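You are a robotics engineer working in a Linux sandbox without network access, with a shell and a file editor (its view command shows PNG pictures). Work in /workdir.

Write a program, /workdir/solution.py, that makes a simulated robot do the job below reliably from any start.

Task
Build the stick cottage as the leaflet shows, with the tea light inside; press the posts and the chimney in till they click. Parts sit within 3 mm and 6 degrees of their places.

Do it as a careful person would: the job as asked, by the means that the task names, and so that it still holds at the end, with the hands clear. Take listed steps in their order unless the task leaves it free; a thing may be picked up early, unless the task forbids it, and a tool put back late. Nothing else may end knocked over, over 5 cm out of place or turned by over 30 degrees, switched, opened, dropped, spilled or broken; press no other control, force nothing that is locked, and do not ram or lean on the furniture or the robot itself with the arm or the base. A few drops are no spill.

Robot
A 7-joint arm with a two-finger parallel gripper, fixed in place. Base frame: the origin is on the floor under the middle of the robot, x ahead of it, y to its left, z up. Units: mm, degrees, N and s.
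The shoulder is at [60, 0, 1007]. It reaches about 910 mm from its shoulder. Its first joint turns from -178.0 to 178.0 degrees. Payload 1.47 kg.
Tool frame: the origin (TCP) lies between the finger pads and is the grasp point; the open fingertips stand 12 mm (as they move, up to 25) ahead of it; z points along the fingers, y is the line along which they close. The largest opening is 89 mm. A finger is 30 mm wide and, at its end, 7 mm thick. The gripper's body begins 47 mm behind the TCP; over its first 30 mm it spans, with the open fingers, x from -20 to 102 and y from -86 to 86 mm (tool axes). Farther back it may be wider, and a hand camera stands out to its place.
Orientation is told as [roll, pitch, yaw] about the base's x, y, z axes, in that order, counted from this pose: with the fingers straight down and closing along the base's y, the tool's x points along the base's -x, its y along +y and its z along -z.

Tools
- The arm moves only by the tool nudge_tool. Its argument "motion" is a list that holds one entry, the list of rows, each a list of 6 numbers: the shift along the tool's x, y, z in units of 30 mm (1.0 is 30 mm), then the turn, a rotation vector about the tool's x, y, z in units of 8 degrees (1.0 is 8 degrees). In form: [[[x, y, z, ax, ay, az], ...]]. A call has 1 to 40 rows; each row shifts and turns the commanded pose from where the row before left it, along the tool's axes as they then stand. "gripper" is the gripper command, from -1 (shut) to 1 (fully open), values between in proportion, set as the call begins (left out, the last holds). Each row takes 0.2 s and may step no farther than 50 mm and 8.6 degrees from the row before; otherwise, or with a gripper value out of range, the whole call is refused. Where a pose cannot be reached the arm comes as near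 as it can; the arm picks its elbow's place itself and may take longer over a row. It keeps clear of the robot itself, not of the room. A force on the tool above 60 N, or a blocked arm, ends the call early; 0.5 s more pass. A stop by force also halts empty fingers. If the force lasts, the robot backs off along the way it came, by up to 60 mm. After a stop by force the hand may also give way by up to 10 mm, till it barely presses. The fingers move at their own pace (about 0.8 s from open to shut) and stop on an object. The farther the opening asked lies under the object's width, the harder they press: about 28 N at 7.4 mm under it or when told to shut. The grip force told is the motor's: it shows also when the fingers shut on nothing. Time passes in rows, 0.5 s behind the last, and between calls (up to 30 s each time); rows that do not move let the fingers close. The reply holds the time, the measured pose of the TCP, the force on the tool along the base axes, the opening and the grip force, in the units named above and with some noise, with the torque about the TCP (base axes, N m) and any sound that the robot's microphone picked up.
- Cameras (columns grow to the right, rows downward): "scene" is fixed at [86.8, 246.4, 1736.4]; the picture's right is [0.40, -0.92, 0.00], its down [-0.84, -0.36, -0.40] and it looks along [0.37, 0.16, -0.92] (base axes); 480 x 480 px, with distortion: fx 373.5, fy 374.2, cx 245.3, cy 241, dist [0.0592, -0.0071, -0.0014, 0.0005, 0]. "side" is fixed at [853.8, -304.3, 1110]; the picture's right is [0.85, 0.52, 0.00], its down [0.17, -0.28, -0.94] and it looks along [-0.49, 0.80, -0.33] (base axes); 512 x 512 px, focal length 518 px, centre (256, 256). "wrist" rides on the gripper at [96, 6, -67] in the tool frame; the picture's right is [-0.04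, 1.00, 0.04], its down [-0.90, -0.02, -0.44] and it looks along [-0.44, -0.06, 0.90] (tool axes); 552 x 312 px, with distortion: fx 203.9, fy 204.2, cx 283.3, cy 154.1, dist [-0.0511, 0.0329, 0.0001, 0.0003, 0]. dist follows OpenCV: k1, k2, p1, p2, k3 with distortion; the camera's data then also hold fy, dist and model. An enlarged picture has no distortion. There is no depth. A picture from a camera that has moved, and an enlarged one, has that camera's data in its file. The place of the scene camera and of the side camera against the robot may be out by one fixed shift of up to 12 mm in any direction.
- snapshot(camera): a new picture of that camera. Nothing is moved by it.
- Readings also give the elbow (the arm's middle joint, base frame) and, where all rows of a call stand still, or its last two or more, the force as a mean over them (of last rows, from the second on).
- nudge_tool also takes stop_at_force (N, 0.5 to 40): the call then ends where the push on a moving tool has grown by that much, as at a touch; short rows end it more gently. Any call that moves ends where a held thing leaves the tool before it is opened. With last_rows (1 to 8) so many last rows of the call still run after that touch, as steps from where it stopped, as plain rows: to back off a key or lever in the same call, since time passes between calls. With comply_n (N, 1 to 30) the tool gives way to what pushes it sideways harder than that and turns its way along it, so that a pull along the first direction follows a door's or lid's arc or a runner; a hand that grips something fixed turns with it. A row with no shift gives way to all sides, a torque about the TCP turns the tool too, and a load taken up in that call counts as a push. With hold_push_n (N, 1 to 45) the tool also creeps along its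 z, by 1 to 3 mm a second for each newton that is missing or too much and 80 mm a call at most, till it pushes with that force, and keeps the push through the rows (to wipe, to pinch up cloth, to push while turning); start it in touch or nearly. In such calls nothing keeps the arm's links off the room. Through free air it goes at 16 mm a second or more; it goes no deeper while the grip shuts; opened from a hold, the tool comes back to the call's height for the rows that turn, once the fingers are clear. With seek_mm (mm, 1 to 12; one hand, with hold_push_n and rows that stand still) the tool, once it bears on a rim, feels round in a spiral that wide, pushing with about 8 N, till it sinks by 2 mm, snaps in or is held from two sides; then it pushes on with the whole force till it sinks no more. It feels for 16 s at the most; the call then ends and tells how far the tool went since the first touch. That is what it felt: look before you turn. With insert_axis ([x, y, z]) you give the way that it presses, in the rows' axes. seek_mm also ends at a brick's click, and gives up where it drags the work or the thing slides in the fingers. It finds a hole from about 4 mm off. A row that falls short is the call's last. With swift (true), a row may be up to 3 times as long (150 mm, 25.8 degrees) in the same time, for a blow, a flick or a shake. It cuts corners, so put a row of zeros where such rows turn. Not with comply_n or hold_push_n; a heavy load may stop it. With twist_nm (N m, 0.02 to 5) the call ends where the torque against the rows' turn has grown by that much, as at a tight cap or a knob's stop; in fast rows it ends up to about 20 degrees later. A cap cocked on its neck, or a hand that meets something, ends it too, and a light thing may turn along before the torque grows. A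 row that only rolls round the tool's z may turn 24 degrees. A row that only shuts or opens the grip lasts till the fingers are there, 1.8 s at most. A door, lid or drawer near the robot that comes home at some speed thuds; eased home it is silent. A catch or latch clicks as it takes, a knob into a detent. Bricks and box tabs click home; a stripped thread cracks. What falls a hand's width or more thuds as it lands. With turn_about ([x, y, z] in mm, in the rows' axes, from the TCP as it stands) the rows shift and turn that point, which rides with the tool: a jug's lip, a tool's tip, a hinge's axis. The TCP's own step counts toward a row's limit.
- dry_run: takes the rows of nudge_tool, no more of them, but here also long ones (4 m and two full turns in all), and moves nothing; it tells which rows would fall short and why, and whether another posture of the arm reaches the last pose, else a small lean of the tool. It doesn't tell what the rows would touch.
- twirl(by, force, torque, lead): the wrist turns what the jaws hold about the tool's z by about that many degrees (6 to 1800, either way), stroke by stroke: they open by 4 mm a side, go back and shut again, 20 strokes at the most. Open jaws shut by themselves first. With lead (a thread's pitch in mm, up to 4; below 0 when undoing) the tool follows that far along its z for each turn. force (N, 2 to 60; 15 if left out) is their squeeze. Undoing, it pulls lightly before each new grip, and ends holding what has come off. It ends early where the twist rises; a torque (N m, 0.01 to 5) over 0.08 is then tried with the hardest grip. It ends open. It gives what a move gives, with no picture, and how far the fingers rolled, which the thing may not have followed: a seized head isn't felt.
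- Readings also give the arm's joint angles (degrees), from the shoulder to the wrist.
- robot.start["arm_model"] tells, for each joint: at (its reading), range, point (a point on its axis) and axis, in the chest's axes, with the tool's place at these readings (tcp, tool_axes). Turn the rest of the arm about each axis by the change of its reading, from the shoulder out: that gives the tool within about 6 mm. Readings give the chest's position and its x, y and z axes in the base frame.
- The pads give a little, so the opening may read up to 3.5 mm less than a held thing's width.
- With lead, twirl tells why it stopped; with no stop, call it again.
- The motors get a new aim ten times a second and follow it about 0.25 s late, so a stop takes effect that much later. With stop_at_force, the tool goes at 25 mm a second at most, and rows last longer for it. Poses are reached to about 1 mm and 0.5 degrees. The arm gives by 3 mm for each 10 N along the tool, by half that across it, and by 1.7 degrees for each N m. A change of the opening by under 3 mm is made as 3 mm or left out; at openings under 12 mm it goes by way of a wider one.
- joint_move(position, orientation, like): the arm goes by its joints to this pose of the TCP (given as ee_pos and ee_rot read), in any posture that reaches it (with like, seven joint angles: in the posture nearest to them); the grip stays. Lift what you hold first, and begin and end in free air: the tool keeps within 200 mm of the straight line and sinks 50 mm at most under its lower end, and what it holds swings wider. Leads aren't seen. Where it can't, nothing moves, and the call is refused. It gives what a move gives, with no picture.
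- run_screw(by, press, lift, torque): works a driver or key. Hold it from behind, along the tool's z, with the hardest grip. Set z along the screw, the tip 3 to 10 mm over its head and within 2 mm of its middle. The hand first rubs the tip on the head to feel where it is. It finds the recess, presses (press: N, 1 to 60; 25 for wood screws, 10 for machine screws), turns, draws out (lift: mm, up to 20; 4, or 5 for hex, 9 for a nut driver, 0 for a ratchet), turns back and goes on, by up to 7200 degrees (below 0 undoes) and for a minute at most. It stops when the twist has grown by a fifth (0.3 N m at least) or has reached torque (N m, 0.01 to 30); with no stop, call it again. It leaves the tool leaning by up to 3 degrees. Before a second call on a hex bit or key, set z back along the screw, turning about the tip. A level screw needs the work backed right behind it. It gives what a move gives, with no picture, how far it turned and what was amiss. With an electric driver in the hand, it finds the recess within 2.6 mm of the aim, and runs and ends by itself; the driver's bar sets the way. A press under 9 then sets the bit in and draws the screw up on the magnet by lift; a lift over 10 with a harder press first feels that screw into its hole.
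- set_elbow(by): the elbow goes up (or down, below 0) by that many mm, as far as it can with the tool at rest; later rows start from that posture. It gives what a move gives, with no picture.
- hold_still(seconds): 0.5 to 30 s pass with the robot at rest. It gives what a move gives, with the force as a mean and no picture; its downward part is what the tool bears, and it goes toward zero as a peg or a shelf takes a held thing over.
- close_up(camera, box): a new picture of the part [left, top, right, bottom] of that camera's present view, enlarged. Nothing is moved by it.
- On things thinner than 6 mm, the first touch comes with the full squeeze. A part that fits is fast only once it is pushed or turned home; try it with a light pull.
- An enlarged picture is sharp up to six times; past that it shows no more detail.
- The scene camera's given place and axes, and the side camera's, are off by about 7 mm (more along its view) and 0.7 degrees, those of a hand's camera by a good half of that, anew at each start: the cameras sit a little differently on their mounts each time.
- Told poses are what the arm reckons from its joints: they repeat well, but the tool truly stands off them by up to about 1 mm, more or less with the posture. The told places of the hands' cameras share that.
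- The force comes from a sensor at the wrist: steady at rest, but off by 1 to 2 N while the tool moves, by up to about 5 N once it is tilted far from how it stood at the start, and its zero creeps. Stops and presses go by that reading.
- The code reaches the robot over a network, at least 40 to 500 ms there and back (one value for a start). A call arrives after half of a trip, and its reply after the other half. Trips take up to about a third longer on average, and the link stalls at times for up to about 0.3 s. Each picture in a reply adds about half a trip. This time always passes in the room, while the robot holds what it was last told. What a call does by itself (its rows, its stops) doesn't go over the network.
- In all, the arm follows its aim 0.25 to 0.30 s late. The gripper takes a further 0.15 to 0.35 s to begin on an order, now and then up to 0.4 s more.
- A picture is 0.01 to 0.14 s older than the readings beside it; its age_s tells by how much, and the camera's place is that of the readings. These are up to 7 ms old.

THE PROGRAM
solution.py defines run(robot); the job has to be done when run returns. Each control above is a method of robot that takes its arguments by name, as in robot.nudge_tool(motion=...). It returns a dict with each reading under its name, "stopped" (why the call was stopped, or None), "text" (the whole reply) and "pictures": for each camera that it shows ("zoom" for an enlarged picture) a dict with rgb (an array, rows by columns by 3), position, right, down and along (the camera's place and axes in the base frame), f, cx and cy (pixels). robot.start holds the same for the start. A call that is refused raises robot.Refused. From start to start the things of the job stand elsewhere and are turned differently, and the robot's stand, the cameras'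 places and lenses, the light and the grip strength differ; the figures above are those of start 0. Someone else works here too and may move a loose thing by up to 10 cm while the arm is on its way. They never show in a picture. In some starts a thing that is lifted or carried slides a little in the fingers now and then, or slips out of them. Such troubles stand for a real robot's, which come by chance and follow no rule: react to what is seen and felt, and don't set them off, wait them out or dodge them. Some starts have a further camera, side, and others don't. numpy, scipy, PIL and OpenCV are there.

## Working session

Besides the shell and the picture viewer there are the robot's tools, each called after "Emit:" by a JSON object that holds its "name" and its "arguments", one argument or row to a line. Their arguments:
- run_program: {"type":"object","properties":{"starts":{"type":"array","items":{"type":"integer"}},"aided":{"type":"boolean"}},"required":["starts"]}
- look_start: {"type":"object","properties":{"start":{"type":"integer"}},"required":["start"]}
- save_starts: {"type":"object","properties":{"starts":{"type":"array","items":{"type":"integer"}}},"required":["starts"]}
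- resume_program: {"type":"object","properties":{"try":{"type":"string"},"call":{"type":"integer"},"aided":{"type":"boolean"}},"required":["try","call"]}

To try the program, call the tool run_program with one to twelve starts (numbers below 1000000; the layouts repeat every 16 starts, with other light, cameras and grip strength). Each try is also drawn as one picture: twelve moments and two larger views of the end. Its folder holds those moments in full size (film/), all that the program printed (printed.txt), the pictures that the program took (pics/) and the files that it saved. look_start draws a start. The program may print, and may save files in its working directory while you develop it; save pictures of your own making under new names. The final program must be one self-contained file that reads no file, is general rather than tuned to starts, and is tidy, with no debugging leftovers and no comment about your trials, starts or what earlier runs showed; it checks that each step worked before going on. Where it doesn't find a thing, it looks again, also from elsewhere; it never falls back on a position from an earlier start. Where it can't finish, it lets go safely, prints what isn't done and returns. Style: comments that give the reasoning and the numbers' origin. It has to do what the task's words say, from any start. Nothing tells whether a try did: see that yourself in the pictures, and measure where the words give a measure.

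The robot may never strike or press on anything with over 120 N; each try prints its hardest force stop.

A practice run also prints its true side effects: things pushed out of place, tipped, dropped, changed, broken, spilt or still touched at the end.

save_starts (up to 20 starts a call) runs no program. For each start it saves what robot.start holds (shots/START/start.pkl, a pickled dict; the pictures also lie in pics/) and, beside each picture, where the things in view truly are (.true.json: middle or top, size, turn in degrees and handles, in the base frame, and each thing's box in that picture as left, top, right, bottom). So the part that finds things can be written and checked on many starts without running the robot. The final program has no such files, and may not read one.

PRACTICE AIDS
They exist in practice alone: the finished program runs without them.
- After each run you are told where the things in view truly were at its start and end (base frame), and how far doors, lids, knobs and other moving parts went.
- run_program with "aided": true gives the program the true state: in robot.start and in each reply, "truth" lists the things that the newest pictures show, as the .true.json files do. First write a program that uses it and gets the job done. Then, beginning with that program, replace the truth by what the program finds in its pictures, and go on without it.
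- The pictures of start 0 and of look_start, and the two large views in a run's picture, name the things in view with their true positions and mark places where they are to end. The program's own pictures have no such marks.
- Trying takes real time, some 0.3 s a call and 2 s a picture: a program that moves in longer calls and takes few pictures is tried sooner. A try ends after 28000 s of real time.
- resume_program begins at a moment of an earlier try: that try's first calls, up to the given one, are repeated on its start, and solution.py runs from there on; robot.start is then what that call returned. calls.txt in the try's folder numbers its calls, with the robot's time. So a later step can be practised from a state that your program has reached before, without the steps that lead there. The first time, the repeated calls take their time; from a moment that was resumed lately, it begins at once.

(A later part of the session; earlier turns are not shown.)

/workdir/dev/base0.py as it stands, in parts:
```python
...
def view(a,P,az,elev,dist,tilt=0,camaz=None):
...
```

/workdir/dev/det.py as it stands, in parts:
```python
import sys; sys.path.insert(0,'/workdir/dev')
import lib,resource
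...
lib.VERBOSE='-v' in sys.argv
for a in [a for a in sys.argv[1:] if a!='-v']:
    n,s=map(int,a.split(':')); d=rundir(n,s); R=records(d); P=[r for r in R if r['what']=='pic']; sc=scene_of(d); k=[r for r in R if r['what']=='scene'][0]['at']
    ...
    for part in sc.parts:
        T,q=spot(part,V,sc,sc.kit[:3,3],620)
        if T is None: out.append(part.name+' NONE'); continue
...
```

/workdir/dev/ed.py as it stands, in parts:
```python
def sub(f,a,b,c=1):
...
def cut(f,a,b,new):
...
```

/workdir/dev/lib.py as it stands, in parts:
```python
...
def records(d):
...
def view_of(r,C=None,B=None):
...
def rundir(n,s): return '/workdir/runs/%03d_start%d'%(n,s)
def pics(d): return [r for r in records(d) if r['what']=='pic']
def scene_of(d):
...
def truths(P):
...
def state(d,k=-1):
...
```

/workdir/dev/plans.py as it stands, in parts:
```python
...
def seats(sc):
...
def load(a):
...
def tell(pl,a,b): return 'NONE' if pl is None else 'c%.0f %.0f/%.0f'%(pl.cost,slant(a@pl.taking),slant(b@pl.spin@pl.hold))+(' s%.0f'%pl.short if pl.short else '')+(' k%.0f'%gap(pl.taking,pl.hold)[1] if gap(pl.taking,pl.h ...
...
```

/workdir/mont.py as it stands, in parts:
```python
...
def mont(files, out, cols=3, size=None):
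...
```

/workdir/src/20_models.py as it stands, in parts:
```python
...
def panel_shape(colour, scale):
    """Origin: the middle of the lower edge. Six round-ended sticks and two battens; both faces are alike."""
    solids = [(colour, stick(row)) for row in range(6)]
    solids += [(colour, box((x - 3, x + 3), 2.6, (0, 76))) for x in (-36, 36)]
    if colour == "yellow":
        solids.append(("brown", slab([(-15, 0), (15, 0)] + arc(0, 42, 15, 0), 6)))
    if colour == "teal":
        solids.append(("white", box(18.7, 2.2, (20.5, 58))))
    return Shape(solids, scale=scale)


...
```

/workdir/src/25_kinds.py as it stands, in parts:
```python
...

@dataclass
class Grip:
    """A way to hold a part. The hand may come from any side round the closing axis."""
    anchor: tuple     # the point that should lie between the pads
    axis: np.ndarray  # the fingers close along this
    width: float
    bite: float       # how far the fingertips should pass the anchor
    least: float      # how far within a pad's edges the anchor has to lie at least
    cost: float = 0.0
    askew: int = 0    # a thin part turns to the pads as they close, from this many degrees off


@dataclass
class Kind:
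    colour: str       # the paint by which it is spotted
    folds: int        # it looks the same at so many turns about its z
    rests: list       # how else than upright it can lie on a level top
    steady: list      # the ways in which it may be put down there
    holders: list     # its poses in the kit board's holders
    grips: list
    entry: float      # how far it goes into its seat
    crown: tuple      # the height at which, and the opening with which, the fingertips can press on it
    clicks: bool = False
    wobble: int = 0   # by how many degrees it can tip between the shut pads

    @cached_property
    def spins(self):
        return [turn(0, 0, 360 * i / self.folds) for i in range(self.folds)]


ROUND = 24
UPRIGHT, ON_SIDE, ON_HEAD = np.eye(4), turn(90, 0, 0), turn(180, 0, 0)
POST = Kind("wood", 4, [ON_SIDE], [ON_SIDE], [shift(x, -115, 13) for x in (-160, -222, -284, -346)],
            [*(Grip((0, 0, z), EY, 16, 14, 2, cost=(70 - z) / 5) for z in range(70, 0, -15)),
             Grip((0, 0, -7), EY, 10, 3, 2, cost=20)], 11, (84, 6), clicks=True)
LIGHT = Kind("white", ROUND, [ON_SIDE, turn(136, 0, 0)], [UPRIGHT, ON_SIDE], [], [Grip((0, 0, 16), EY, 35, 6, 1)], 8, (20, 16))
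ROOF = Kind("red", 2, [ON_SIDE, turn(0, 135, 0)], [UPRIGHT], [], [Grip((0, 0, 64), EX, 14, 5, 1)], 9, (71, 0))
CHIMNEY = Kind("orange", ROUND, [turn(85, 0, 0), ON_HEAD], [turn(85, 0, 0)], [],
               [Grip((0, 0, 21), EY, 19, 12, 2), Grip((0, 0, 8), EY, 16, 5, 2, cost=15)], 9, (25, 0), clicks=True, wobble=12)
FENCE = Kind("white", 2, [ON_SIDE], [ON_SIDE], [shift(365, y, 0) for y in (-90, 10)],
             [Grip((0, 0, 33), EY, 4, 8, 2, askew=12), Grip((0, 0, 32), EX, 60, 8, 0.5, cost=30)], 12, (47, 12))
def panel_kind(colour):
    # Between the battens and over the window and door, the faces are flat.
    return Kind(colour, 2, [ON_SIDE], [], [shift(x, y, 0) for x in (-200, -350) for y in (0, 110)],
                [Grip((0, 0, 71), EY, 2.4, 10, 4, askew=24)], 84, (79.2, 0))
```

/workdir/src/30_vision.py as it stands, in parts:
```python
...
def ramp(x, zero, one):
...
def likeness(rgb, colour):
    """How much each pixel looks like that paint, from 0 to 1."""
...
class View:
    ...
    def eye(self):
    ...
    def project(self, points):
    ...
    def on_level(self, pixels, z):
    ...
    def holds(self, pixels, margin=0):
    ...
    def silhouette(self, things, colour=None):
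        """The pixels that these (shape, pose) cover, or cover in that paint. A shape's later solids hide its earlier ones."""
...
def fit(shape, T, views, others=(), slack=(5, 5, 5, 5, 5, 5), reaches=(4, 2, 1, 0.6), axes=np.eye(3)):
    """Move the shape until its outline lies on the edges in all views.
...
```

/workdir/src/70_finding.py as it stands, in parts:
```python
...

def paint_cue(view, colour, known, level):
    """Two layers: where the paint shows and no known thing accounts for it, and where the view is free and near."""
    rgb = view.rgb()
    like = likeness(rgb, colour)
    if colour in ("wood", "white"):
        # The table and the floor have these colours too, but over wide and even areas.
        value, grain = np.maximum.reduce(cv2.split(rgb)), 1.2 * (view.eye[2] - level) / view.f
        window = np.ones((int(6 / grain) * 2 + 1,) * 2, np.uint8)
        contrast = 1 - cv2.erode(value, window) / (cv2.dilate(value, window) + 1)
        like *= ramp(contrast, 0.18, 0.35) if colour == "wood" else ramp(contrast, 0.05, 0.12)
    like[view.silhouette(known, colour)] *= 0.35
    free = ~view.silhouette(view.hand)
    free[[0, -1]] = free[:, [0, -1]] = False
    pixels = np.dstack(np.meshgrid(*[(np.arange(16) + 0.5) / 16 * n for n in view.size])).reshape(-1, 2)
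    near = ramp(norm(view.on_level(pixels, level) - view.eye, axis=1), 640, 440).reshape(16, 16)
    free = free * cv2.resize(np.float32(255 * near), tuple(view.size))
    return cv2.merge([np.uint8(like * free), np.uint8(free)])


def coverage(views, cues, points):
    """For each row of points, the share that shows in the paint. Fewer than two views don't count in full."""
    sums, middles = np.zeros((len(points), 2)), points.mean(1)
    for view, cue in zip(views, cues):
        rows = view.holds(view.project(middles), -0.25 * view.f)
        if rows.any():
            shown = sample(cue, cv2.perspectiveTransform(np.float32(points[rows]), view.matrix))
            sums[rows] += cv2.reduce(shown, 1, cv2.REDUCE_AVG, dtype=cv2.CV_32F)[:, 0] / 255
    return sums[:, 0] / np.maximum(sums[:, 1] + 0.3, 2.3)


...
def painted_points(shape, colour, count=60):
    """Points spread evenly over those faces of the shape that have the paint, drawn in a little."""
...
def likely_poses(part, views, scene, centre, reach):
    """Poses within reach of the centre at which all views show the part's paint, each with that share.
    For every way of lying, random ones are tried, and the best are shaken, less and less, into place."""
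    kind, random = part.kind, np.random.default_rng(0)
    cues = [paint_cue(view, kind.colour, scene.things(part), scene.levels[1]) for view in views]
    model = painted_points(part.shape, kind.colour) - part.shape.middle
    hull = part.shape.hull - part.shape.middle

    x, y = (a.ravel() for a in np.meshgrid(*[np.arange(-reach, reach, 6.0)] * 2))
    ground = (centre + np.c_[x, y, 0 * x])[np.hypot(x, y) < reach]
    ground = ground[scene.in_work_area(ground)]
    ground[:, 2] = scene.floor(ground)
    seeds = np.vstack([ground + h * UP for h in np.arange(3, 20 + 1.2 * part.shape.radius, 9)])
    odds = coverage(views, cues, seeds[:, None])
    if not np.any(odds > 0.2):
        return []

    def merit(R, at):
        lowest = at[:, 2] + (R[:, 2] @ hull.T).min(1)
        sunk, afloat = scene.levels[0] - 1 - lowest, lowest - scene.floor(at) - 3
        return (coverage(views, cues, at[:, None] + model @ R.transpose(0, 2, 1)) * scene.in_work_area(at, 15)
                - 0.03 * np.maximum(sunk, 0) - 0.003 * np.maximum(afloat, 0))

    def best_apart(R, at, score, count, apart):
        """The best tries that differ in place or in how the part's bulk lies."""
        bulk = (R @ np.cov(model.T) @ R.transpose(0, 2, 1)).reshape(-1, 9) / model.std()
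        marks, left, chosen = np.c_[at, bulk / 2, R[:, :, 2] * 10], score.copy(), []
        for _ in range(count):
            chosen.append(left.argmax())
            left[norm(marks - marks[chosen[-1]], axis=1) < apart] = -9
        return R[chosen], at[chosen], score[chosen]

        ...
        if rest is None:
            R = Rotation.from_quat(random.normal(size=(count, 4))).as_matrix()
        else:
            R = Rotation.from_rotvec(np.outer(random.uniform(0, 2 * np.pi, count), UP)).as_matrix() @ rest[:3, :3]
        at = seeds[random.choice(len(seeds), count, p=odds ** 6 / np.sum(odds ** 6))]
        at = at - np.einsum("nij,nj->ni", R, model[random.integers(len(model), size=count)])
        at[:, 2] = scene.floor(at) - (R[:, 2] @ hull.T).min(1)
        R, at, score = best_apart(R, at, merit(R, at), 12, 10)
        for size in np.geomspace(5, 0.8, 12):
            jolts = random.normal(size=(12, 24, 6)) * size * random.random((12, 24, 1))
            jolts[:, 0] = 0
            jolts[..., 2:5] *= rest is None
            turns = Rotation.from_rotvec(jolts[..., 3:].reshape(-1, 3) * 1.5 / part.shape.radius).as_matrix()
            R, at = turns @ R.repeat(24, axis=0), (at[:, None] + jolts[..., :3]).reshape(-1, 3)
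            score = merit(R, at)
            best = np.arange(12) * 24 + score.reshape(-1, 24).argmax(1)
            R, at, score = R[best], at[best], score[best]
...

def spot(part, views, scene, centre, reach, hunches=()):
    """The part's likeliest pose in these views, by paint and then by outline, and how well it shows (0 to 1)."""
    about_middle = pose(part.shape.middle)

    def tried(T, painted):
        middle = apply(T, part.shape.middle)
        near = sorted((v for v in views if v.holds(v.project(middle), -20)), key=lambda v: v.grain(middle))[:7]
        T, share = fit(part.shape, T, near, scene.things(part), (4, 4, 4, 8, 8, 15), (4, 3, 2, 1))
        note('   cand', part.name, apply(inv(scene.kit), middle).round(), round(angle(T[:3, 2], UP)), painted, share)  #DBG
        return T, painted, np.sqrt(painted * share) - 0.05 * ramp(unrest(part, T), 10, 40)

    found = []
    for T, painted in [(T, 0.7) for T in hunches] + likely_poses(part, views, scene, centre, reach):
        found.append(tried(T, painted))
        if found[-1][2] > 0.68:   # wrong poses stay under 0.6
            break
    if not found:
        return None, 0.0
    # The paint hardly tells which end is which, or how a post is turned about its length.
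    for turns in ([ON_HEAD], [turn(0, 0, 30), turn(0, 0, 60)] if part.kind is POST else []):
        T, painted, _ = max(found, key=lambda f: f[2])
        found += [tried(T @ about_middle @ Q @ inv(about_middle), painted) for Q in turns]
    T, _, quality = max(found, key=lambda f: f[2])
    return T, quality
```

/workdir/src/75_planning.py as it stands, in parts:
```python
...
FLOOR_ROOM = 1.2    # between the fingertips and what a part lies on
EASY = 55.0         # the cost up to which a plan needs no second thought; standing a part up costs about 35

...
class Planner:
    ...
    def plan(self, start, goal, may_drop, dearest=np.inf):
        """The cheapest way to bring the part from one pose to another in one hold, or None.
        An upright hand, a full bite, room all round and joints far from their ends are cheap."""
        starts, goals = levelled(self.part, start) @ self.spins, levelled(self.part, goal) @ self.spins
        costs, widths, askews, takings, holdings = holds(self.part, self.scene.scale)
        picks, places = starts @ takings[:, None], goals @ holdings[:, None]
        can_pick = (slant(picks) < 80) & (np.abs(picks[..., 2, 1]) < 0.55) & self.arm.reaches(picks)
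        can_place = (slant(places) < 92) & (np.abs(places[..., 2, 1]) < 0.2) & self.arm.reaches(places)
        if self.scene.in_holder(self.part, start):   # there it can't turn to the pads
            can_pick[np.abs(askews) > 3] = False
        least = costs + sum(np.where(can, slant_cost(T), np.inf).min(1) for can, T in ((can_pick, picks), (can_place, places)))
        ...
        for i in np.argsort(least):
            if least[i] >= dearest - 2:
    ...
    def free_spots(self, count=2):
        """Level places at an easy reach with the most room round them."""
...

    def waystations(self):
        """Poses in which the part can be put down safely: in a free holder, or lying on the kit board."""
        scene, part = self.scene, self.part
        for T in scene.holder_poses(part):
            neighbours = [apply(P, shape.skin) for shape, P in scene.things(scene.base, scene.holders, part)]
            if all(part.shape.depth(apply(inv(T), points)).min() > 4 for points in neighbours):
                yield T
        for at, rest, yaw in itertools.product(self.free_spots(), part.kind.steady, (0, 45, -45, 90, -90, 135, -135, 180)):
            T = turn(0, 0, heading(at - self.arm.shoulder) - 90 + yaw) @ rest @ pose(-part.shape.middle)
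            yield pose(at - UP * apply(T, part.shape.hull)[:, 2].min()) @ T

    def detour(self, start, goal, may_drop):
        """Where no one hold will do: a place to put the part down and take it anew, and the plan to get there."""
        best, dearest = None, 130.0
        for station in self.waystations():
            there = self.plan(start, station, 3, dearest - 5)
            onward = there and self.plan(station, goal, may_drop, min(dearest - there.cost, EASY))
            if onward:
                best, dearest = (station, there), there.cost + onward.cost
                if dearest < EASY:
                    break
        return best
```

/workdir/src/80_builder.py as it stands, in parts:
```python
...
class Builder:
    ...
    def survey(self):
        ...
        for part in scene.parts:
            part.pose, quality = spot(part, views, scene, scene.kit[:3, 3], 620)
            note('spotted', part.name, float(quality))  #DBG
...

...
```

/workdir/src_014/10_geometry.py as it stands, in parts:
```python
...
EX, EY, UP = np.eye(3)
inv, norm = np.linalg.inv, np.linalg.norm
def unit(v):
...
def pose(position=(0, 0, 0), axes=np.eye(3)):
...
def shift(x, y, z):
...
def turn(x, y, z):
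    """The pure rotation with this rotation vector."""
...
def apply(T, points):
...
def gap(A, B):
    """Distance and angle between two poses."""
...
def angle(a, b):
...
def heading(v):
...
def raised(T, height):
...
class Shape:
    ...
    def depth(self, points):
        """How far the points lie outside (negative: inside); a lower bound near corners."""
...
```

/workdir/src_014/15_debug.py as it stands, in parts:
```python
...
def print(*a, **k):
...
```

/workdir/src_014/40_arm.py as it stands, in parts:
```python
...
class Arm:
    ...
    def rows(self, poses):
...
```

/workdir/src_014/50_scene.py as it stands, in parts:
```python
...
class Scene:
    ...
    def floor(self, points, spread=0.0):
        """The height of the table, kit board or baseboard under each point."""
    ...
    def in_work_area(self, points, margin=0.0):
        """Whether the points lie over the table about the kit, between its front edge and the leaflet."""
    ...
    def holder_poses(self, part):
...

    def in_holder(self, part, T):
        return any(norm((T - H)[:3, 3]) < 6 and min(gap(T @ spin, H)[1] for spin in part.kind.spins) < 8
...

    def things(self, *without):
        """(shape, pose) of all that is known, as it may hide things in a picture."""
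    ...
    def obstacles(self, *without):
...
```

View /workdir/v/show.png

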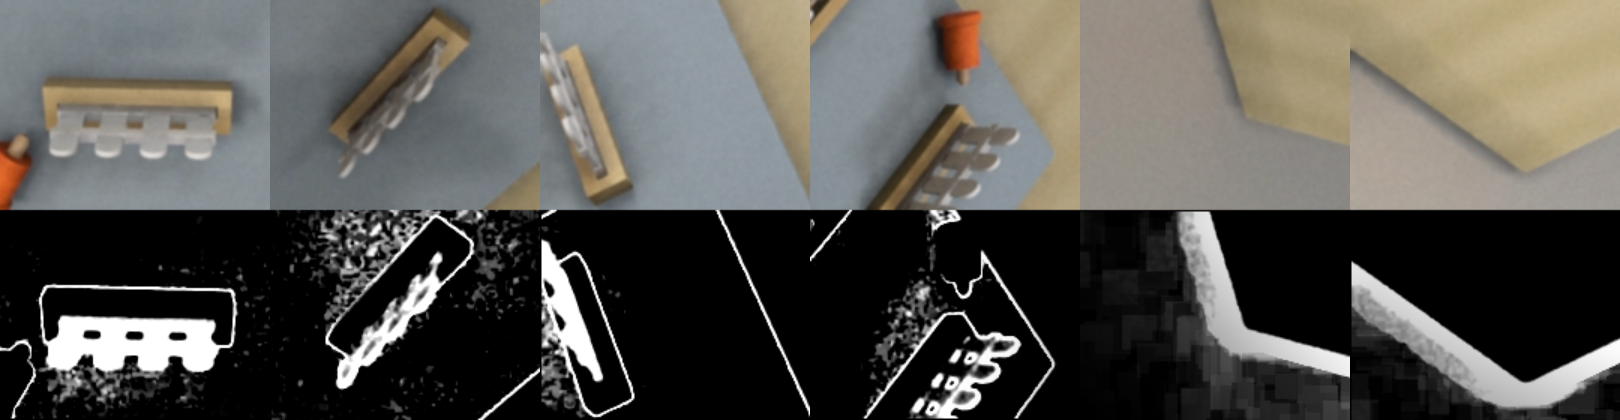

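```bash
cd /workdir && export OMP_NUM_THREADS=1 OPENBLAS_NUM_THREADS=1 && python3 - <<'E'
import sys; sys.path.insert(0,'/workdir/dev')
from ed import *
cut('src/70_finding.py','def paint_cue','def coverage','''def paint_cue(view, part, scene):
    """Two layers: where the part's paint shows and no known thing accounts for it, and where the view counts:
    not on the fingers, and not far off."""
    rgb, colour, level = view.rgb(), part.kind.colour, scene.levels[0]
    like = likeness(rgb, colour)
    pixels = np.dstack(np.meshgrid(*[(np.arange(64) + 0.5) / 64 * n for n in view.size])).reshape(-1, 2)
    ground = view.on_level(pixels, level)
    counts = ramp(norm(ground - view.eye, axis=1), 650, 450)
    if colour in ("wood", "white"):
        # The table has these colours too, but over wide and even areas; the floor and the leaflet are left out.
        value, grain = np.maximum.reduce(cv2.split(rgb)), 1.2 * (view.eye[2] - level) / view.f
        window = np.ones((int(6 / grain) * 2 + 1,) * 2, np.uint8)
        contrast = 1 - cv2.erode(value, window) / (cv2.dilate(value, window) + 1)
        like *= ramp(contrast, 0.18, 0.35) if colour == "wood" else ramp(contrast, 0.05, 0.12)
        counts *= scene.in_work_area(ground, 5)
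    like[view.silhouette(scene.things(part), colour)] *= 0.35
    free = ~view.silhouette(view.hand)
    free[[0, -1]] = free[:, [0, -1]] = False
    free = free * cv2.resize(np.float32(255 * counts).reshape(64, 64), tuple(view.size))
    return cv2.merge([np.uint8(like * free), np.uint8(free)])


''')
sub('src/70_finding.py','paint_cue(view, kind.colour, scene.things(part), scene.levels[1])','paint_cue(view, part, scene)')
sub('src/50_scene.py','''    def in_holder(self''','''    def fits_at(self, part, T, margin=4.0):
        """Whether the part would keep clear of all other parts at that pose."""
        neighbours = [apply(P, shape.skin) for shape, P in self.things(self.base, self.holders, part)]
        return all(part.shape.depth(apply(inv(T), points)).min() > margin for points in neighbours)

    def free_holders(self, part):
        return [T for T in self.holder_poses(part) if self.fits_at(part, T)]

    def in_holder(self''')
sub('src/80_builder.py','spot(part, views, scene, scene.kit[:3, 3], 620)','spot(part, views, scene, scene.kit[:3, 3], 620, scene.free_holders(part))')
sub('dev/det.py','spot(part,V,sc,sc.kit[:3,3],620)','spot(part,V,sc,sc.kit[:3,3],620,[] if "-n" in sys.argv else sc.free_holders(part))')
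sub('dev/det.py',"if a!='-v'","if a[0]!='-'")
E
(python3 dev/det.py -n 15:100 15:98 15:101 15:104 15:105 14:0 > /tmp/d1 2>&1 &  python3 dev/det.py -n 15:108 15:109 15:99 15:102 14:1 14:9 > /tmp/d2 2>&1; wait); cat /tmp/d1 /tmp/d2
```

```text
15:100 20s 212MB ro 0.78|pl 0.82|wi 0.78|wi 0.77|do 0.80|ch 0.87|te 0.77|po 0.85|po 0.75|po 0.76|po 0.77|fe 0.75|fe 0.70
15:98 22s 261MB ro 0.74|pl 0.83|wi 0.78|wi 0.76|do 0.79|ch 0.89|te 0.68|po 0.84|po 0.79|po 0.78|po 0.78|fe 0.72|fe 0.72
15:101 21s 262MB ro 0.83|pl 0.75|wi 0.79|wi 0.77|do 0.81|ch 0.85|te 0.84|po 0.83|po 0.79|po 0.77|po 0.80|fe 0.81|fe 0.83
15:104 22s 278MB ro 0.84|pl 0.75|wi 0.72|wi 0.70|do 0.73|ch 0.84|te 0.74|po 0.74|po 0.75|po 0.75|po 0.80|fe 0.70|fe 0.66
15:105 22s 281MB ro 0.82|pl 0.79|wi 0.84|wi 0.82|do 0.84|ch 0.79|te 0.79|po 0.82|po 0.81|po 0.78|po 0.77|fe 0.73|fe 0.68
14:0 21s 282MB ro 0.82|pl 0.85|wi 0.80|wi 0.81|do 0.80|ch 0.85|te 0.66|po 0.90|po 0.82|po 0.80|po 0.77|fe 0.78|fe 0.70
15:108 21s 218MB ro 0.82|pl 0.73|wi 0.74|wi 0.70|do 0.75|ch 0.86|te 0.79|po 0.88|po 0.80|po 0.74|po 0.73|fe 0.71|fe 0.66
15:109 21s 261MB ro 0.83|pl 0.81|wi 0.77|wi 0.73|do 0.79|ch 0.85|te 0.76|po 0.84|po 0.79|po 0.76|po 0.74|fe 0.78|fe 0.70
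15:99 21s 264MB ro 0.83|pl 0.75|wi 0.80|wi 0.79|do 0.84|ch 0.86|te 0.83|po 0.89|po 0.79|po 0.77|po 0.80|fe 0.82|fe 0.79
15:102 21s 274MB ro 0.82|pl 0.85|wi 0.78|wi 0.72|do 0.77|ch 0.84|te 0.83|po 0.83|po 0.79|po 0.81|po 0.76|fe 0.74|fe 0.74
14:1 28s 283MB ro 0.43 BAD(3.9 y0 t2/0)|pl 0.75|wi 0.70|wi 0.65|do 0.78|ch 0.70|te 0.80|po 0.77|po 0.77|po 0.75|po 0.76|fe 0.78|fe 0.77
14:9 21s 285MB ro 0.81|pl 0.83|wi 0.76|wi 0.76|do 0.78|ch 0.75|te 0.79|po 0.80|po 0.85|po 0.84|po 0.75|fe 0.72|fe 0.68
```

```bash
cd /workdir && export OMP_NUM_THREADS=1 OPENBLAS_NUM_THREADS=1 && grep -B12 -m1 'spotted roof' runs/014_start1/log.txt | grep roof | cut -c1-70; grep -m2 'searched roof' runs/014_start1/log.txt; for s in 0 1 3; do grep -B7 -m1 "MISHAP the \(roof\|tea light\) isn't" runs/014_start$s/log.txt | cut -c1-110; done
```

```text
   cand roof [312.  95.  34.] 0 0.68 0.09
   cand roof [298.  94.  34.] 2 0.68 0.09
   cand roof [279. 106.  66.] 90 0.62 0.03
   cand roof [292.  98.  66.] 91 0.61 0.03
   cand roof [308. 113.  66.] 90 0.61 0.02
   cand roof [305.  92.  31.] 136 0.77 0.04
   cand roof [302.  70.  31.] 135 0.74 0.07
   cand roof [283.  94.  31.] 135 0.73 0.04
   cand roof [300.  70.  26.] 146 0.74 0.06
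   cand roof [293.  87.  48.] 113 0.72 0.03
   cand roof [305.  88.  32.] 129 0.72 0.04
   cand roof [303. 111.  34.] 177 0.76 0.04
spotted roof 0.45
searched roof 0.78 [723.87 199.65 774.05]
   shown 0.97
      .345 t582/576 [585.7, 391.5, 858.2] [-0.1, -0.2, 145.4] F [-0.2  0.2 -0.4] w 30.70 q [49, 44, -19, 72, 1
      .346 t585/578 [586.2, 392.7, 818.4] [-0.1, -0.2, 145.9] F [-0.2  0.9  0.3] w 30.70 q [49, 47, -18, 74, 1
      pic 116
confirm [-0.05  0.07 -0.21  0.03  0.04 -0.01] 0.48
   shown 0.98
   shown 0.03
MISHAP the roof isn't where it was
sits [-0.49 -0.02 -0.38] 0.34
STEP tea light
PLAN tea light True 0.68 slant 1.55 0.02 askew 0.00 short 0 w 33.24
      .263 t376/411 [327.5, 264.7, 827.8] [1.5, 0.1, -153.3] F [0.5 0.3 0.5] w 51.30 q [40, -3, 5, 146, -1, 37
      pic 101
confirm [ 0.04  0.12 -0.01 -0.01 -0.   -0.03] 0.01
   shown 0.02
MISHAP the tea light isn't where it was
sits [ 0.13 -0.18 -0.23] 0.06
STEP tea light
PLAN tea light True 0.65 slant 1.17 0.00 askew 0.00 short 0 w 33.32
      .229 t302/307 [334.7, -409.2, 821.4] [-0.6, -1.3, 178.3] F [ 0.3 -0.3  0. ] w 51.10 q [-41, 17, -14, 121
      pic 85
confirm [ 0.01 -0.11 -0.    0.01  0.   -0.02] 0.00
   shown 0.01
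MISHAP the tea light isn't where it was
```

```bash
cd /workdir && export OMP_NUM_THREADS=1 OPENBLAS_NUM_THREADS=1 && cat > /tmp/a.py <<'E'
import sys; sys.path.insert(0,'/workdir/dev')
from lib import *
ims=[]
for s,n,name in ((0,116,'stick roof'),(1,101,'battery tea light'),(3,85,'battery tea light')):
    P=pics(rundir(14,s)); print([t['centre'] for t in truths(P[:n+10]) if t['name']==name])
    ims.append(np.uint8(view_of(P[n]).rgb())[...,::-1])
mont(ims,'/workdir/v/show.png',3)
E
python3 /tmp/a.py
```

```text
[[586.0, 391.0, 772.0], [541.0, 361.0, 772.0]]
[[328.0, 262.0, 758.0], [280.0, 328.0, 758.0], [277.0, 332.0, 758.0]]
[[335.0, -408.0, 752.0], [392.0, -384.0, 752.0], [401.0, -381.0, 752.0]]
```

View /workdir/v/show.png

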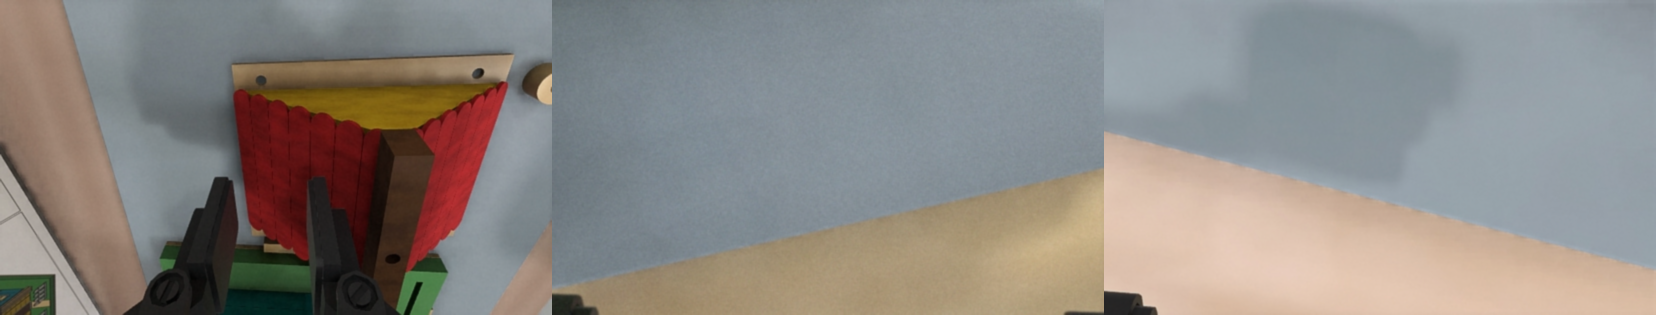

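```bash
cd /workdir && export OMP_NUM_THREADS=1 OPENBLAS_NUM_THREADS=1 && python3 - <<'E'
import sys; sys.path.insert(0,'/workdir/dev')
from ed import *
f='src/70_finding.py'
sub(f,'def paint_cue(view, part, scene):','def paint_cue(view, colour, part, scene):')
sub(f,'rgb, colour, level = view.rgb(), part.kind.colour, scene.levels[0]','rgb, level = view.rgb(), scene.levels[0]')
cut(f,'    cues = [paint_cue','    hull = part','''    cues = [[paint_cue(view, paint, part, scene) for view in views] for paint in kind.paints]
    models = [painted_points(part.shape, paint) - part.shape.middle for paint in kind.paints]
    model = models[0]
''')
sub(f,'odds = coverage(views, cues, seeds','odds = coverage(views, cues[0], seeds')
cut(f,'        return (coverage(views, cues, at','    def best_apart','''        painted = sum(weight * coverage(views, cue, at[:, None] + points @ R.transpose(0, 2, 1))
                      for weight, cue, points in zip((1, 0.6), cues, models))
        return painted * scene.in_work_area(at, 15) - 0.03 * np.maximum(sunk, 0) - 0.003 * np.maximum(afloat, 0)

''')
sub(f,'''def spot(part''','''def right_way_up(views, T, scale):
    """Above zero if a panel is the right way up at this pose. Only its battens tell: their sides show as lines
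    that run out at the lower edge and end 3 mm short of the upper one."""
    verdict = 0.0
    heights, across = np.meshgrid([1.2, 2, 77.2, 78, 6, 8, 10, 69, 71, 73], np.linspace(-6, 6, 25), indexing="ij")
    for view, x in itertools.product(views, (-36, 36)):
        sight = unit(apply(inv(T), view.eye) - (x, 0, 40))
        points = np.dstack([x + across, np.full(across.shape, 1.9 * np.sign(sight[1])), heights])
        pixels = view.project(apply(T, points * scale))
        if abs(sight[1]) > 0.4 and view.holds(pixels).all():
            lines = np.diff(np.log(view.rgb(pixels).sum(2) + 30), axis=1)
            foot, top, low, high = (rows.mean(0) for rows in np.split(lines, (2, 4, 7)))
            both = np.median([low, high, 0 * low], axis=0)   # what the batten shows near either end
            verdict += np.clip((foot - top) @ both / (both @ both + 0.01), -1, 1)
    return verdict


def spot(part''')
f='src/25_kinds.py'
sub(f,'    colour: str       # the paint by which it is spotted','    paints: list      # by which it is spotted')
sub(f,'Kind("wood",','Kind(["wood"],'); sub(f,'Kind("white",','Kind(["white"],',2); sub(f,'Kind("red",','Kind(["red", "yellow"],'); sub(f,'Kind("orange",','Kind(["orange"],'); sub(f,'Kind(colour,','Kind([colour],')
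E
cat > /tmp/a.py <<'E'
import sys; sys.path.insert(0,'/workdir/dev')
from lib import *
for a in sys.argv[1:]:
    n,s=map(int,a.split(':')); d=rundir(n,s); R=records(d); P=[r for r in R if r['what']=='pic']; k=[r for r in R if r['what']=='scene'][0]['at']
    V=[view_of(p) for p in P[k:k+48]]; arm,sc,part,goal=state(d,0)
    o=['%.1f'%right_way_up(V[:16],p.pose,sc.scale) for p in sc.parts[1:5]]
    sc=scene_of(d); T,q=spot(sc.parts[0],V,sc,sc.kit[:3,3],620)
    print(a,o,'roof %.2f'%q)
E
python3 /tmp/a.py 14:1 14:0 14:3 14:4 14:9 14:13 15:98 15:100 15:104 15:107 15:109
```

```text
14:1 ['0.8', '0.5', '-0.5', '-0.5'] roof 0.46
14:0 ['0.1', '-0.4', '-0.1', '-1.7'] roof 0.84
14:3 ['0.2', '-2.5', '1.1', '-1.7'] roof 0.85
14:4 ['-0.3', '0.9', '-0.3', '-4.0'] roof 0.81
14:9 ['-0.2', '1.0', '0.8', '-2.5'] roof 0.83
14:13 ['-0.0', '0.2', '-0.6', '-0.7'] roof 0.80
15:98 ['0.2', '0.1', '-1.0', '-0.1'] roof 0.77
15:100 ['-1.0', '0.3', '0.4', '-1.7'] roof 0.80
15:104 ['-0.0', '-1.4', '1.1', '0.2'] roof 0.85
15:107 ['1.1', '-1.0', '-0.5', '-0.4'] roof 0.87
15:109 ['0.4', '-0.1', '0.6', '0.3'] roof 0.85
```

```bash
cd /workdir && export OMP_NUM_THREADS=1 OPENBLAS_NUM_THREADS=1 && grep -c 'def right_way_up' src/70_finding.py && cat > /tmp/a.py <<'E'
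import sys; sys.path.insert(0,'/workdir/dev')
from lib import *
ims=[]
for a in ('15:107','14:9'):
    n,s=map(int,a.split(':')); d=rundir(n,s); P=pics(d); arm,sc,part,goal=state(d,0)
    k=[r for r in records(d) if r['what']=='plan' and r['index']==1][0]['at']
    V=[view_of(p) for p in P[:k]]
    for p in (sc.parts[1],sc.parts[2],sc.parts[4]):
        z,x=np.meshgrid(np.arange(88,-8,-.25),np.arange(-64,64,.25),indexing='ij'); best=None
        for v in V:
            sight=unit(apply(inv(p.pose),v.eye)-(0,0,40))
            if not v.holds(v.project(p.corners),-5).all(): continue
            m=abs(sight[1])/v.grain(p.middle)
            if best is None or m>best[0]: best=(m,v,np.sign(sight[1]))
        m,v,sg=best
        im=v.rgb(v.project(apply(p.pose,np.dstack([x,0*x+1.9*sg,z])*sc.scale))); im=np.uint8(np.clip(im*1.5,0,255))[...,::-1].copy()
        for zz in (0,76,79.2): im[int((88-zz)*4),:40]=(0,0,255)
        ims.append(im)
mont(ims,'/workdir/v/show.png',3)
E
python3 /tmp/a.py
```

```text
1
```

View /workdir/v/show.png

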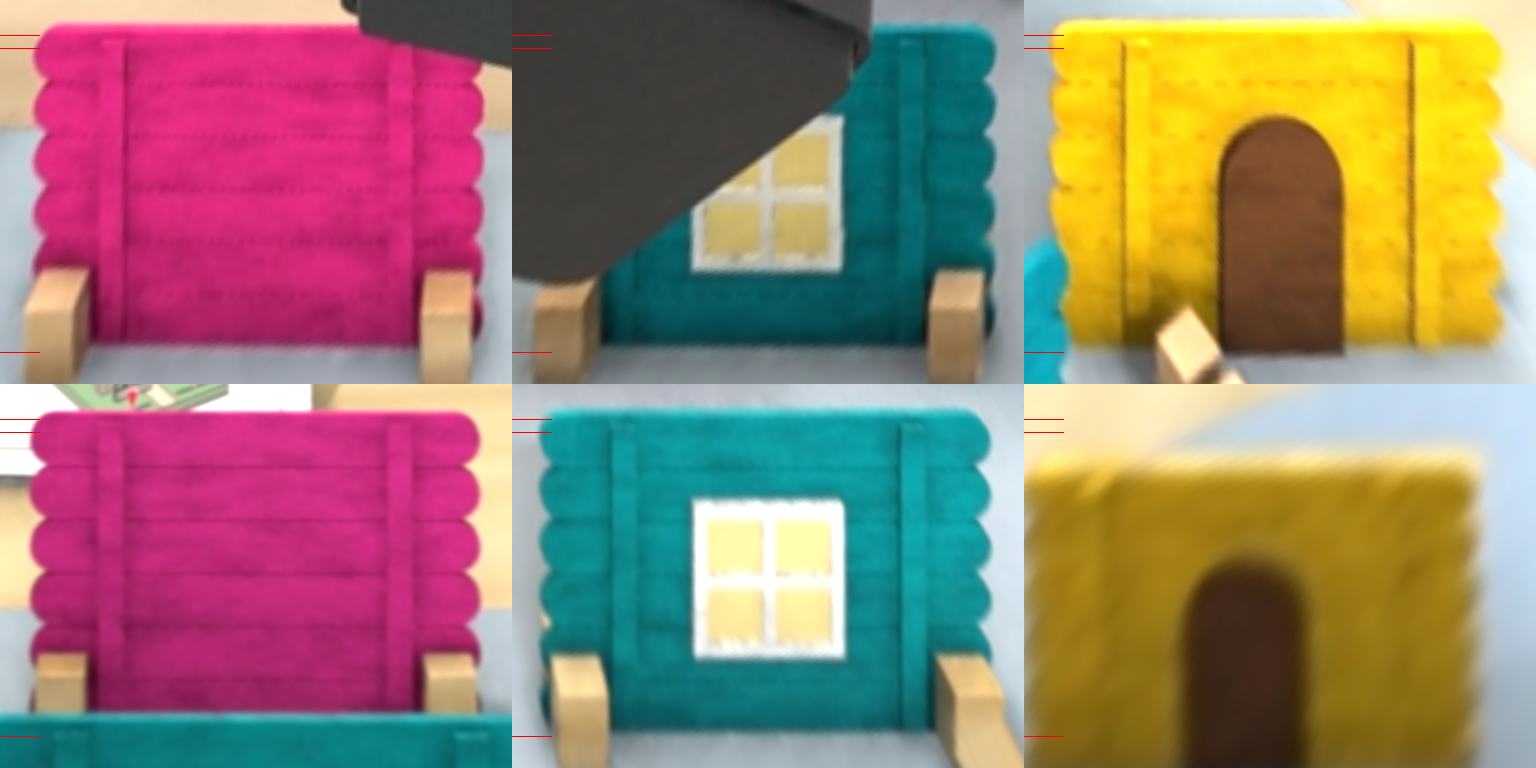

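```bash
cd /workdir && export OMP_NUM_THREADS=1 OPENBLAS_NUM_THREADS=1 && python3 - <<'E'
import sys; sys.path.insert(0,'/workdir/dev')
from ed import *
cut('src/70_finding.py','def right_way_up','def spot(part','')
sub('src/20_models.py','2.6, (0, 76)))','2.6, (1, 78.2)))')
E
cat > /tmp/a.py <<'E'
import sys; sys.path.insert(0,'/workdir/dev')
import lib
from lib import *
d=rundir(14,1); R=records(d); P=[r for r in R if r['what']=='pic']; k=[r for r in R if r['what']=='scene'][0]['at']
V=[view_of(p) for p in P[k:k+48]]; arm,s2,part,goal=state(d,0); Tt=s2.parts[0].pose
sc=scene_of(d); p=sc.parts[0]
print('true',apply(inv(sc.kit)@Tt,p.shape.middle),heading(Tt[:3,0]),angle(Tt[:3,2],UP))
for c in p.kind.paints:
    cues=[paint_cue(v,c,p,sc) for v in V]; print(c,coverage(V,cues,apply(Tt,painted_points(p.shape,c))[None]))
for T,q in likely_poses(p,V,sc,sc.kit[:3,3],620): print(apply(inv(sc.kit)@T,p.shape.middle).round(),round(heading(T[:3,0])),round(angle(T[:3,2],UP)),round(q,2))
E
python3 /tmp/a.py
```

```text
true [302.26 115.31  33.35] -140.73391181359509 0.4461725407711518
red [0.72]
yellow [0.03]
[302. 108.  34.] -144 0 0.79
[305. 113.  34.] -78 0 0.69
[304.  94.  34.] 66 0 0.66
[280. 101.  66.] -96 90 0.62
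[320.  79.  66.] -21 90 0.61
[325.  91.  66.] -11 90 0.61
[305.  92.  31.] 11 135 0.78
[311.  90.  31.] 49 135 0.75
[310.  76.  31.] 51 135 0.74
[296.  87.  30.] -149 132 0.75
[291. 102.  31.] -173 133 0.75
[302.  77.  32.] -139 150 0.73
```

```bash
cd /workdir && export OMP_NUM_THREADS=1 OPENBLAS_NUM_THREADS=1 && python3 - <<'E'
import sys; sys.path.insert(0,'/workdir/dev')
from ed import *
f='src/70_finding.py'
sub(f,'def paint_cue(view, colour, part, scene):','def paint_cue(view, part, scene):')
sub(f,'rgb, level = view.rgb(), scene.levels[0]','rgb, colour, level = view.rgb(), part.kind.colour, scene.levels[0]')
cut(f,'    cues = [[paint_cue','    hull = part','''    cues = [paint_cue(view, part, scene) for view in views]
    model = painted_points(part.shape, kind.colour) - part.shape.middle
''')
sub(f,'odds = coverage(views, cues[0], seeds','odds = coverage(views, cues, seeds')
cut(f,'        painted = sum(weight','    def best_apart','''        return (coverage(views, cues, at[:, None] + model @ R.transpose(0, 2, 1)) * scene.in_work_area(at, 15)
                - 0.03 * np.maximum(sunk, 0) - 0.003 * np.maximum(afloat, 0))

''')
sub(f,'np.geomspace(5, 0.8, 12)','np.geomspace(max(5, part.shape.radius / 7), 0.8, 15)')
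sub(f,'''        T, share = fit(part.shape, T, near, scene.things(part), (4, 4, 4, 8, 8, 15), (4, 3, 2, 1))
''','''        reaches = (9, 6, 4, 2, 1) if part.shape.radius > 60 else (4, 3, 2, 1)
        T, share = fit(part.shape, T, near, scene.things(part), (4, 4, 4, 8, 8, 15), reaches)
''')
f='src/25_kinds.py'
cut(f,'@dataclass\nclass Kind',None,'''@dataclass
class Kind:
    colour: str       # the paint by which it is spotted
    folds: int        # it looks the same at so many turns about its z
    rests: list       # how else than upright it can lie on a level top
    steady: list      # the ways in which it may be put down there; with none, it is leant on a post
    holders: list     # its poses in the kit board's holders
    grips: list
    entry: float      # how far it goes into its seat
    crown: tuple      # the height at which, and the opening with which, the fingertips can press on it
    clicks: bool = False
    wobble: int = 0   # by how many degrees it can tip between the shut pads

    @cached_property
    def spins(self):
        return [turn(0, 0, 360 * i / self.folds) for i in range(self.folds)]


ROUND = 24
UPRIGHT, ON_SIDE, ON_HEAD = np.eye(4), turn(90, 0, 0), turn(180, 0, 0)
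POST = Kind("wood", 4, rests=[ON_SIDE], steady=[ON_SIDE],
            holders=[shift(x, -115, 13) for x in (-160, -222, -284, -346)],
            grips=[*(Grip((0, 0, z), EY, 16, 14, 2, cost=(70 - z) / 5) for z in range(70, 0, -15)),
                   Grip((0, 0, -7), EY, 10, 3, 2, cost=20)],   # by the tenon
            entry=11, crown=(84, 6), clicks=True)
LIGHT = Kind("white", ROUND, rests=[ON_SIDE, turn(136, 0, 0)], steady=[UPRIGHT, ON_SIDE], holders=[],
             grips=[Grip((0, 0, 16), EY, 35, 6, 1), Grip((0, 0, 5), EY, 35, 6, 1, cost=10)],
             entry=8, crown=(20, 16))
ROOF = Kind("red", 2, rests=[turn(102, 0, 0), turn(0, 138, 0)], steady=[UPRIGHT, turn(102, 0, 0)], holders=[],
            grips=[Grip((0, 0, 64), EX, 14, 5, 1), Grip((0, 40, 64), EX, 14, 5, 1, cost=15),   # by the ridge
                   *(Grip((x, 63, 1.5), UP, 3, 5, 2, cost=25, askew=12) for x in (-35, 0, 35))],   # by the deck's rim
            entry=9, crown=(71, 0))
CHIMNEY = Kind("orange", ROUND, rests=[turn(85, 0, 0), ON_HEAD], steady=[turn(85, 0, 0)], holders=[],
               grips=[Grip((0, 0, 21), EY, 19, 12, 2), Grip((0, 0, 8), EY, 16, 5, 2, cost=15)],   # cap, shaft
               entry=9, crown=(25, 0), clicks=True, wobble=12)
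FENCE = Kind("white", 2, rests=[ON_SIDE], steady=[ON_SIDE], holders=[shift(365, y, 0) for y in (-90, 10)],
             grips=[Grip((0, 0, 33), EY, 4, 8, 2, askew=12),
                    Grip((0, 0, 32), EX, 60, 8, 0.5, cost=30), Grip((0, 0, 9), EX, 60, 8, 0.5, cost=35),   # end to end
                    Grip((22, 0, 9), EY, 4, 8, 2, cost=20, askew=24)],
             entry=12, crown=(47, 12))


def panel_kind(colour):
    return Kind(colour, 2, rests=[ON_SIDE], steady=[], holders=[shift(x, y, 0) for x in (-200, -350) for y in (0, 110)],
                grips=[Grip((0, 0, 71), EY, 2.4, 10, 4, askew=24),   # over the window or door, where the faces are flat
                       *(Grip((36, 0, z), EY, 5.2, 8, 4, cost=15, askew=24) for z in (69, 10)),   # on a batten
                       Grip((0, 0, 39.6), UP, 79.2, 3, 0.5, cost=30)],   # edge to edge
                entry=84, crown=(79.2, 0))


''')
f='src/75_planning.py'
cut(f,'    def waystations','    def detour','''    def waystations(self):
        """Poses in which the part can be put down safely: in a free holder, or lying on the kit board."""
        part = self.part
        yield from self.scene.free_holders(part) if part.kind.steady else self.leaning_poses()
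        for at, rest, yaw in itertools.product(self.free_spots(), part.kind.steady, (0, 45, -45, 90, -90, 135, -135, 180)):
            T = turn(0, 0, heading(at - self.arm.shoulder) - 90 + yaw) @ rest @ pose(-part.shape.middle)
            yield pose(at - UP * apply(T, part.shape.hull)[:, 2].min()) @ T

    def leaning_poses(self):
        """A panel is too thin to stand free, and its holders have no lead-in. It is stood on its end instead and
        leant on a post like a ladder, which any hold can do and from where it can be taken by its faces."""
        scene, shape = self.scene, self.part.shape
        posts = [p.pose for p in scene.parts if p.kind is POST and p.seated]
        foot = shift(0, -(8 + 84 * np.tan(np.radians(LEAN))) * scene.scale - 3, 0)   # 2 mm clear until it is let go
        for post, side, end in itertools.product(posts[::-1], (0, 90, -90), (90, -90)):
            T = pose(post[:3, 3], scene.base.pose[:3, :3]) @ turn(0, 0, side) @ foot @ turn(-LEAN, 0, 0)
            T = T @ shift(0, 0, shape.high[0]) @ turn(0, end, 0) @ pose(-shape.middle)
            if scene.fits_at(self.part, T, margin=0.5):
                yield T

''')
sub(f,'EASY = 55.0 ','LEAN = 13.0         # of a panel left on a post: it then stands even at a friction of 0.15\nEASY = 55.0 ')
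sub(f,'(np.abs(picks[..., 2, 1]) < 0.55)','(np.abs(picks[..., 2, 1]) < 0.68)')
E
cat > dev/mc.py <<'E'
# planner on random lying poses: mc.py run:start name count
import sys; sys.path.insert(0,'/workdir/dev')
from plans import *
rng=np.random.default_rng(1); name=sys.argv[2]; out=[]
for a in sys.argv[1].split(','):
  arm,sc=load(a)
  for nm,seat in seats(sc):
    p=min([p for p in sc.parts if p.name==nm and not p.seated],key=lambda p:gap(p.pose,seat)[0])
    if nm==name and sum(q.name==nm and not q.seated for q in sc.parts)==1: break
    p.pose=seat; p.seated=True
  home=p.middle
  for i in range(int(sys.argv[3])):
    for _ in range(3000):
        u=rng.random(); at=home*(1-u)+seat[:3,3]*u+rng.normal(size=3)*50
        k=rng.integers(len(p.kind.rests)); T=turn(0,0,rng.uniform(0,360))@p.kind.rests[k]@pose(-p.shape.middle); T=pose(at)@T
        c=apply(T,p.shape.skin); fl=sc.floor(c)
        if np.ptp(fl)>0 or not sc.in_work_area(c).all(): continue
        T=raised(T,fl[0]-c[:,2].min())
        if p.shape.depth(apply(inv(T),sc.obstacles(p))).min()>0: break
    p.pose=T; t0=time.time(); P=Planner(arm,sc,p); md=p.kind.entry-6
    pl=P.plan(T,seat,md,EASY); o=tell(pl,T,seat)
    if pl is None:
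        dt=P.detour(T,seat,md); o='D '+tell(dt[1],T,dt[0]) if dt else 'hard '+tell(P.plan(T,seat,md),T,seat)
    print(a,apply(inv(sc.kit),p.middle)[:2].round(),'rest',k,o,'%.0fs'%(time.time()-t0),flush=True)
E
cat > /tmp/a.py <<'E'
import sys; sys.path.insert(0,'/workdir/dev')
from plans import *
for s in (100,107):
    arm,sc,part,goal=state(rundir(15,s)); Pl=Planner(arm,sc,part); t0=time.time()
    print(tell(Pl.plan(part.pose,goal,78),part.pose,goal),time.time()-t0)
    dt=Pl.detour(part.pose,goal,78); print(dt and (tell(dt[1],part.pose,dt[0]),dt[1].width,tell(Pl.plan(dt[0],goal,78),dt[0],goal)),time.time()-t0)
E
python3 /tmp/a.py > /tmp/d1 2>&1 & timeout 400 python3 dev/mc.py 15:101 'window panel' 5; wait; cat /tmp/d1; python3 dev/det.py 14:1
```

```text
15:101 [-198.   73.] rest 0 hard NONE 2s
15:101 [-163.   -2.] rest 0 hard NONE 0s
15:101 [-194.   81.] rest 0 hard NONE 2s
15:101 [-281.   76.] rest 0 hard NONE 0s
15:101 [-209.   63.] rest 0 hard NONE 2s
c82 45/45 s24 k3 0.4928858280181885
None 0.713930606842041
NONE 0.13342666625976562
None 0.36880016326904297
14:1 24s 212MB ro 0.73|pl 0.75|wi 0.70|wi 0.65|do 0.73|ch 0.70|te 0.81|po 0.75|po 0.77|po 0.77|po 0.76|fe 0.78|fe 0.77
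```

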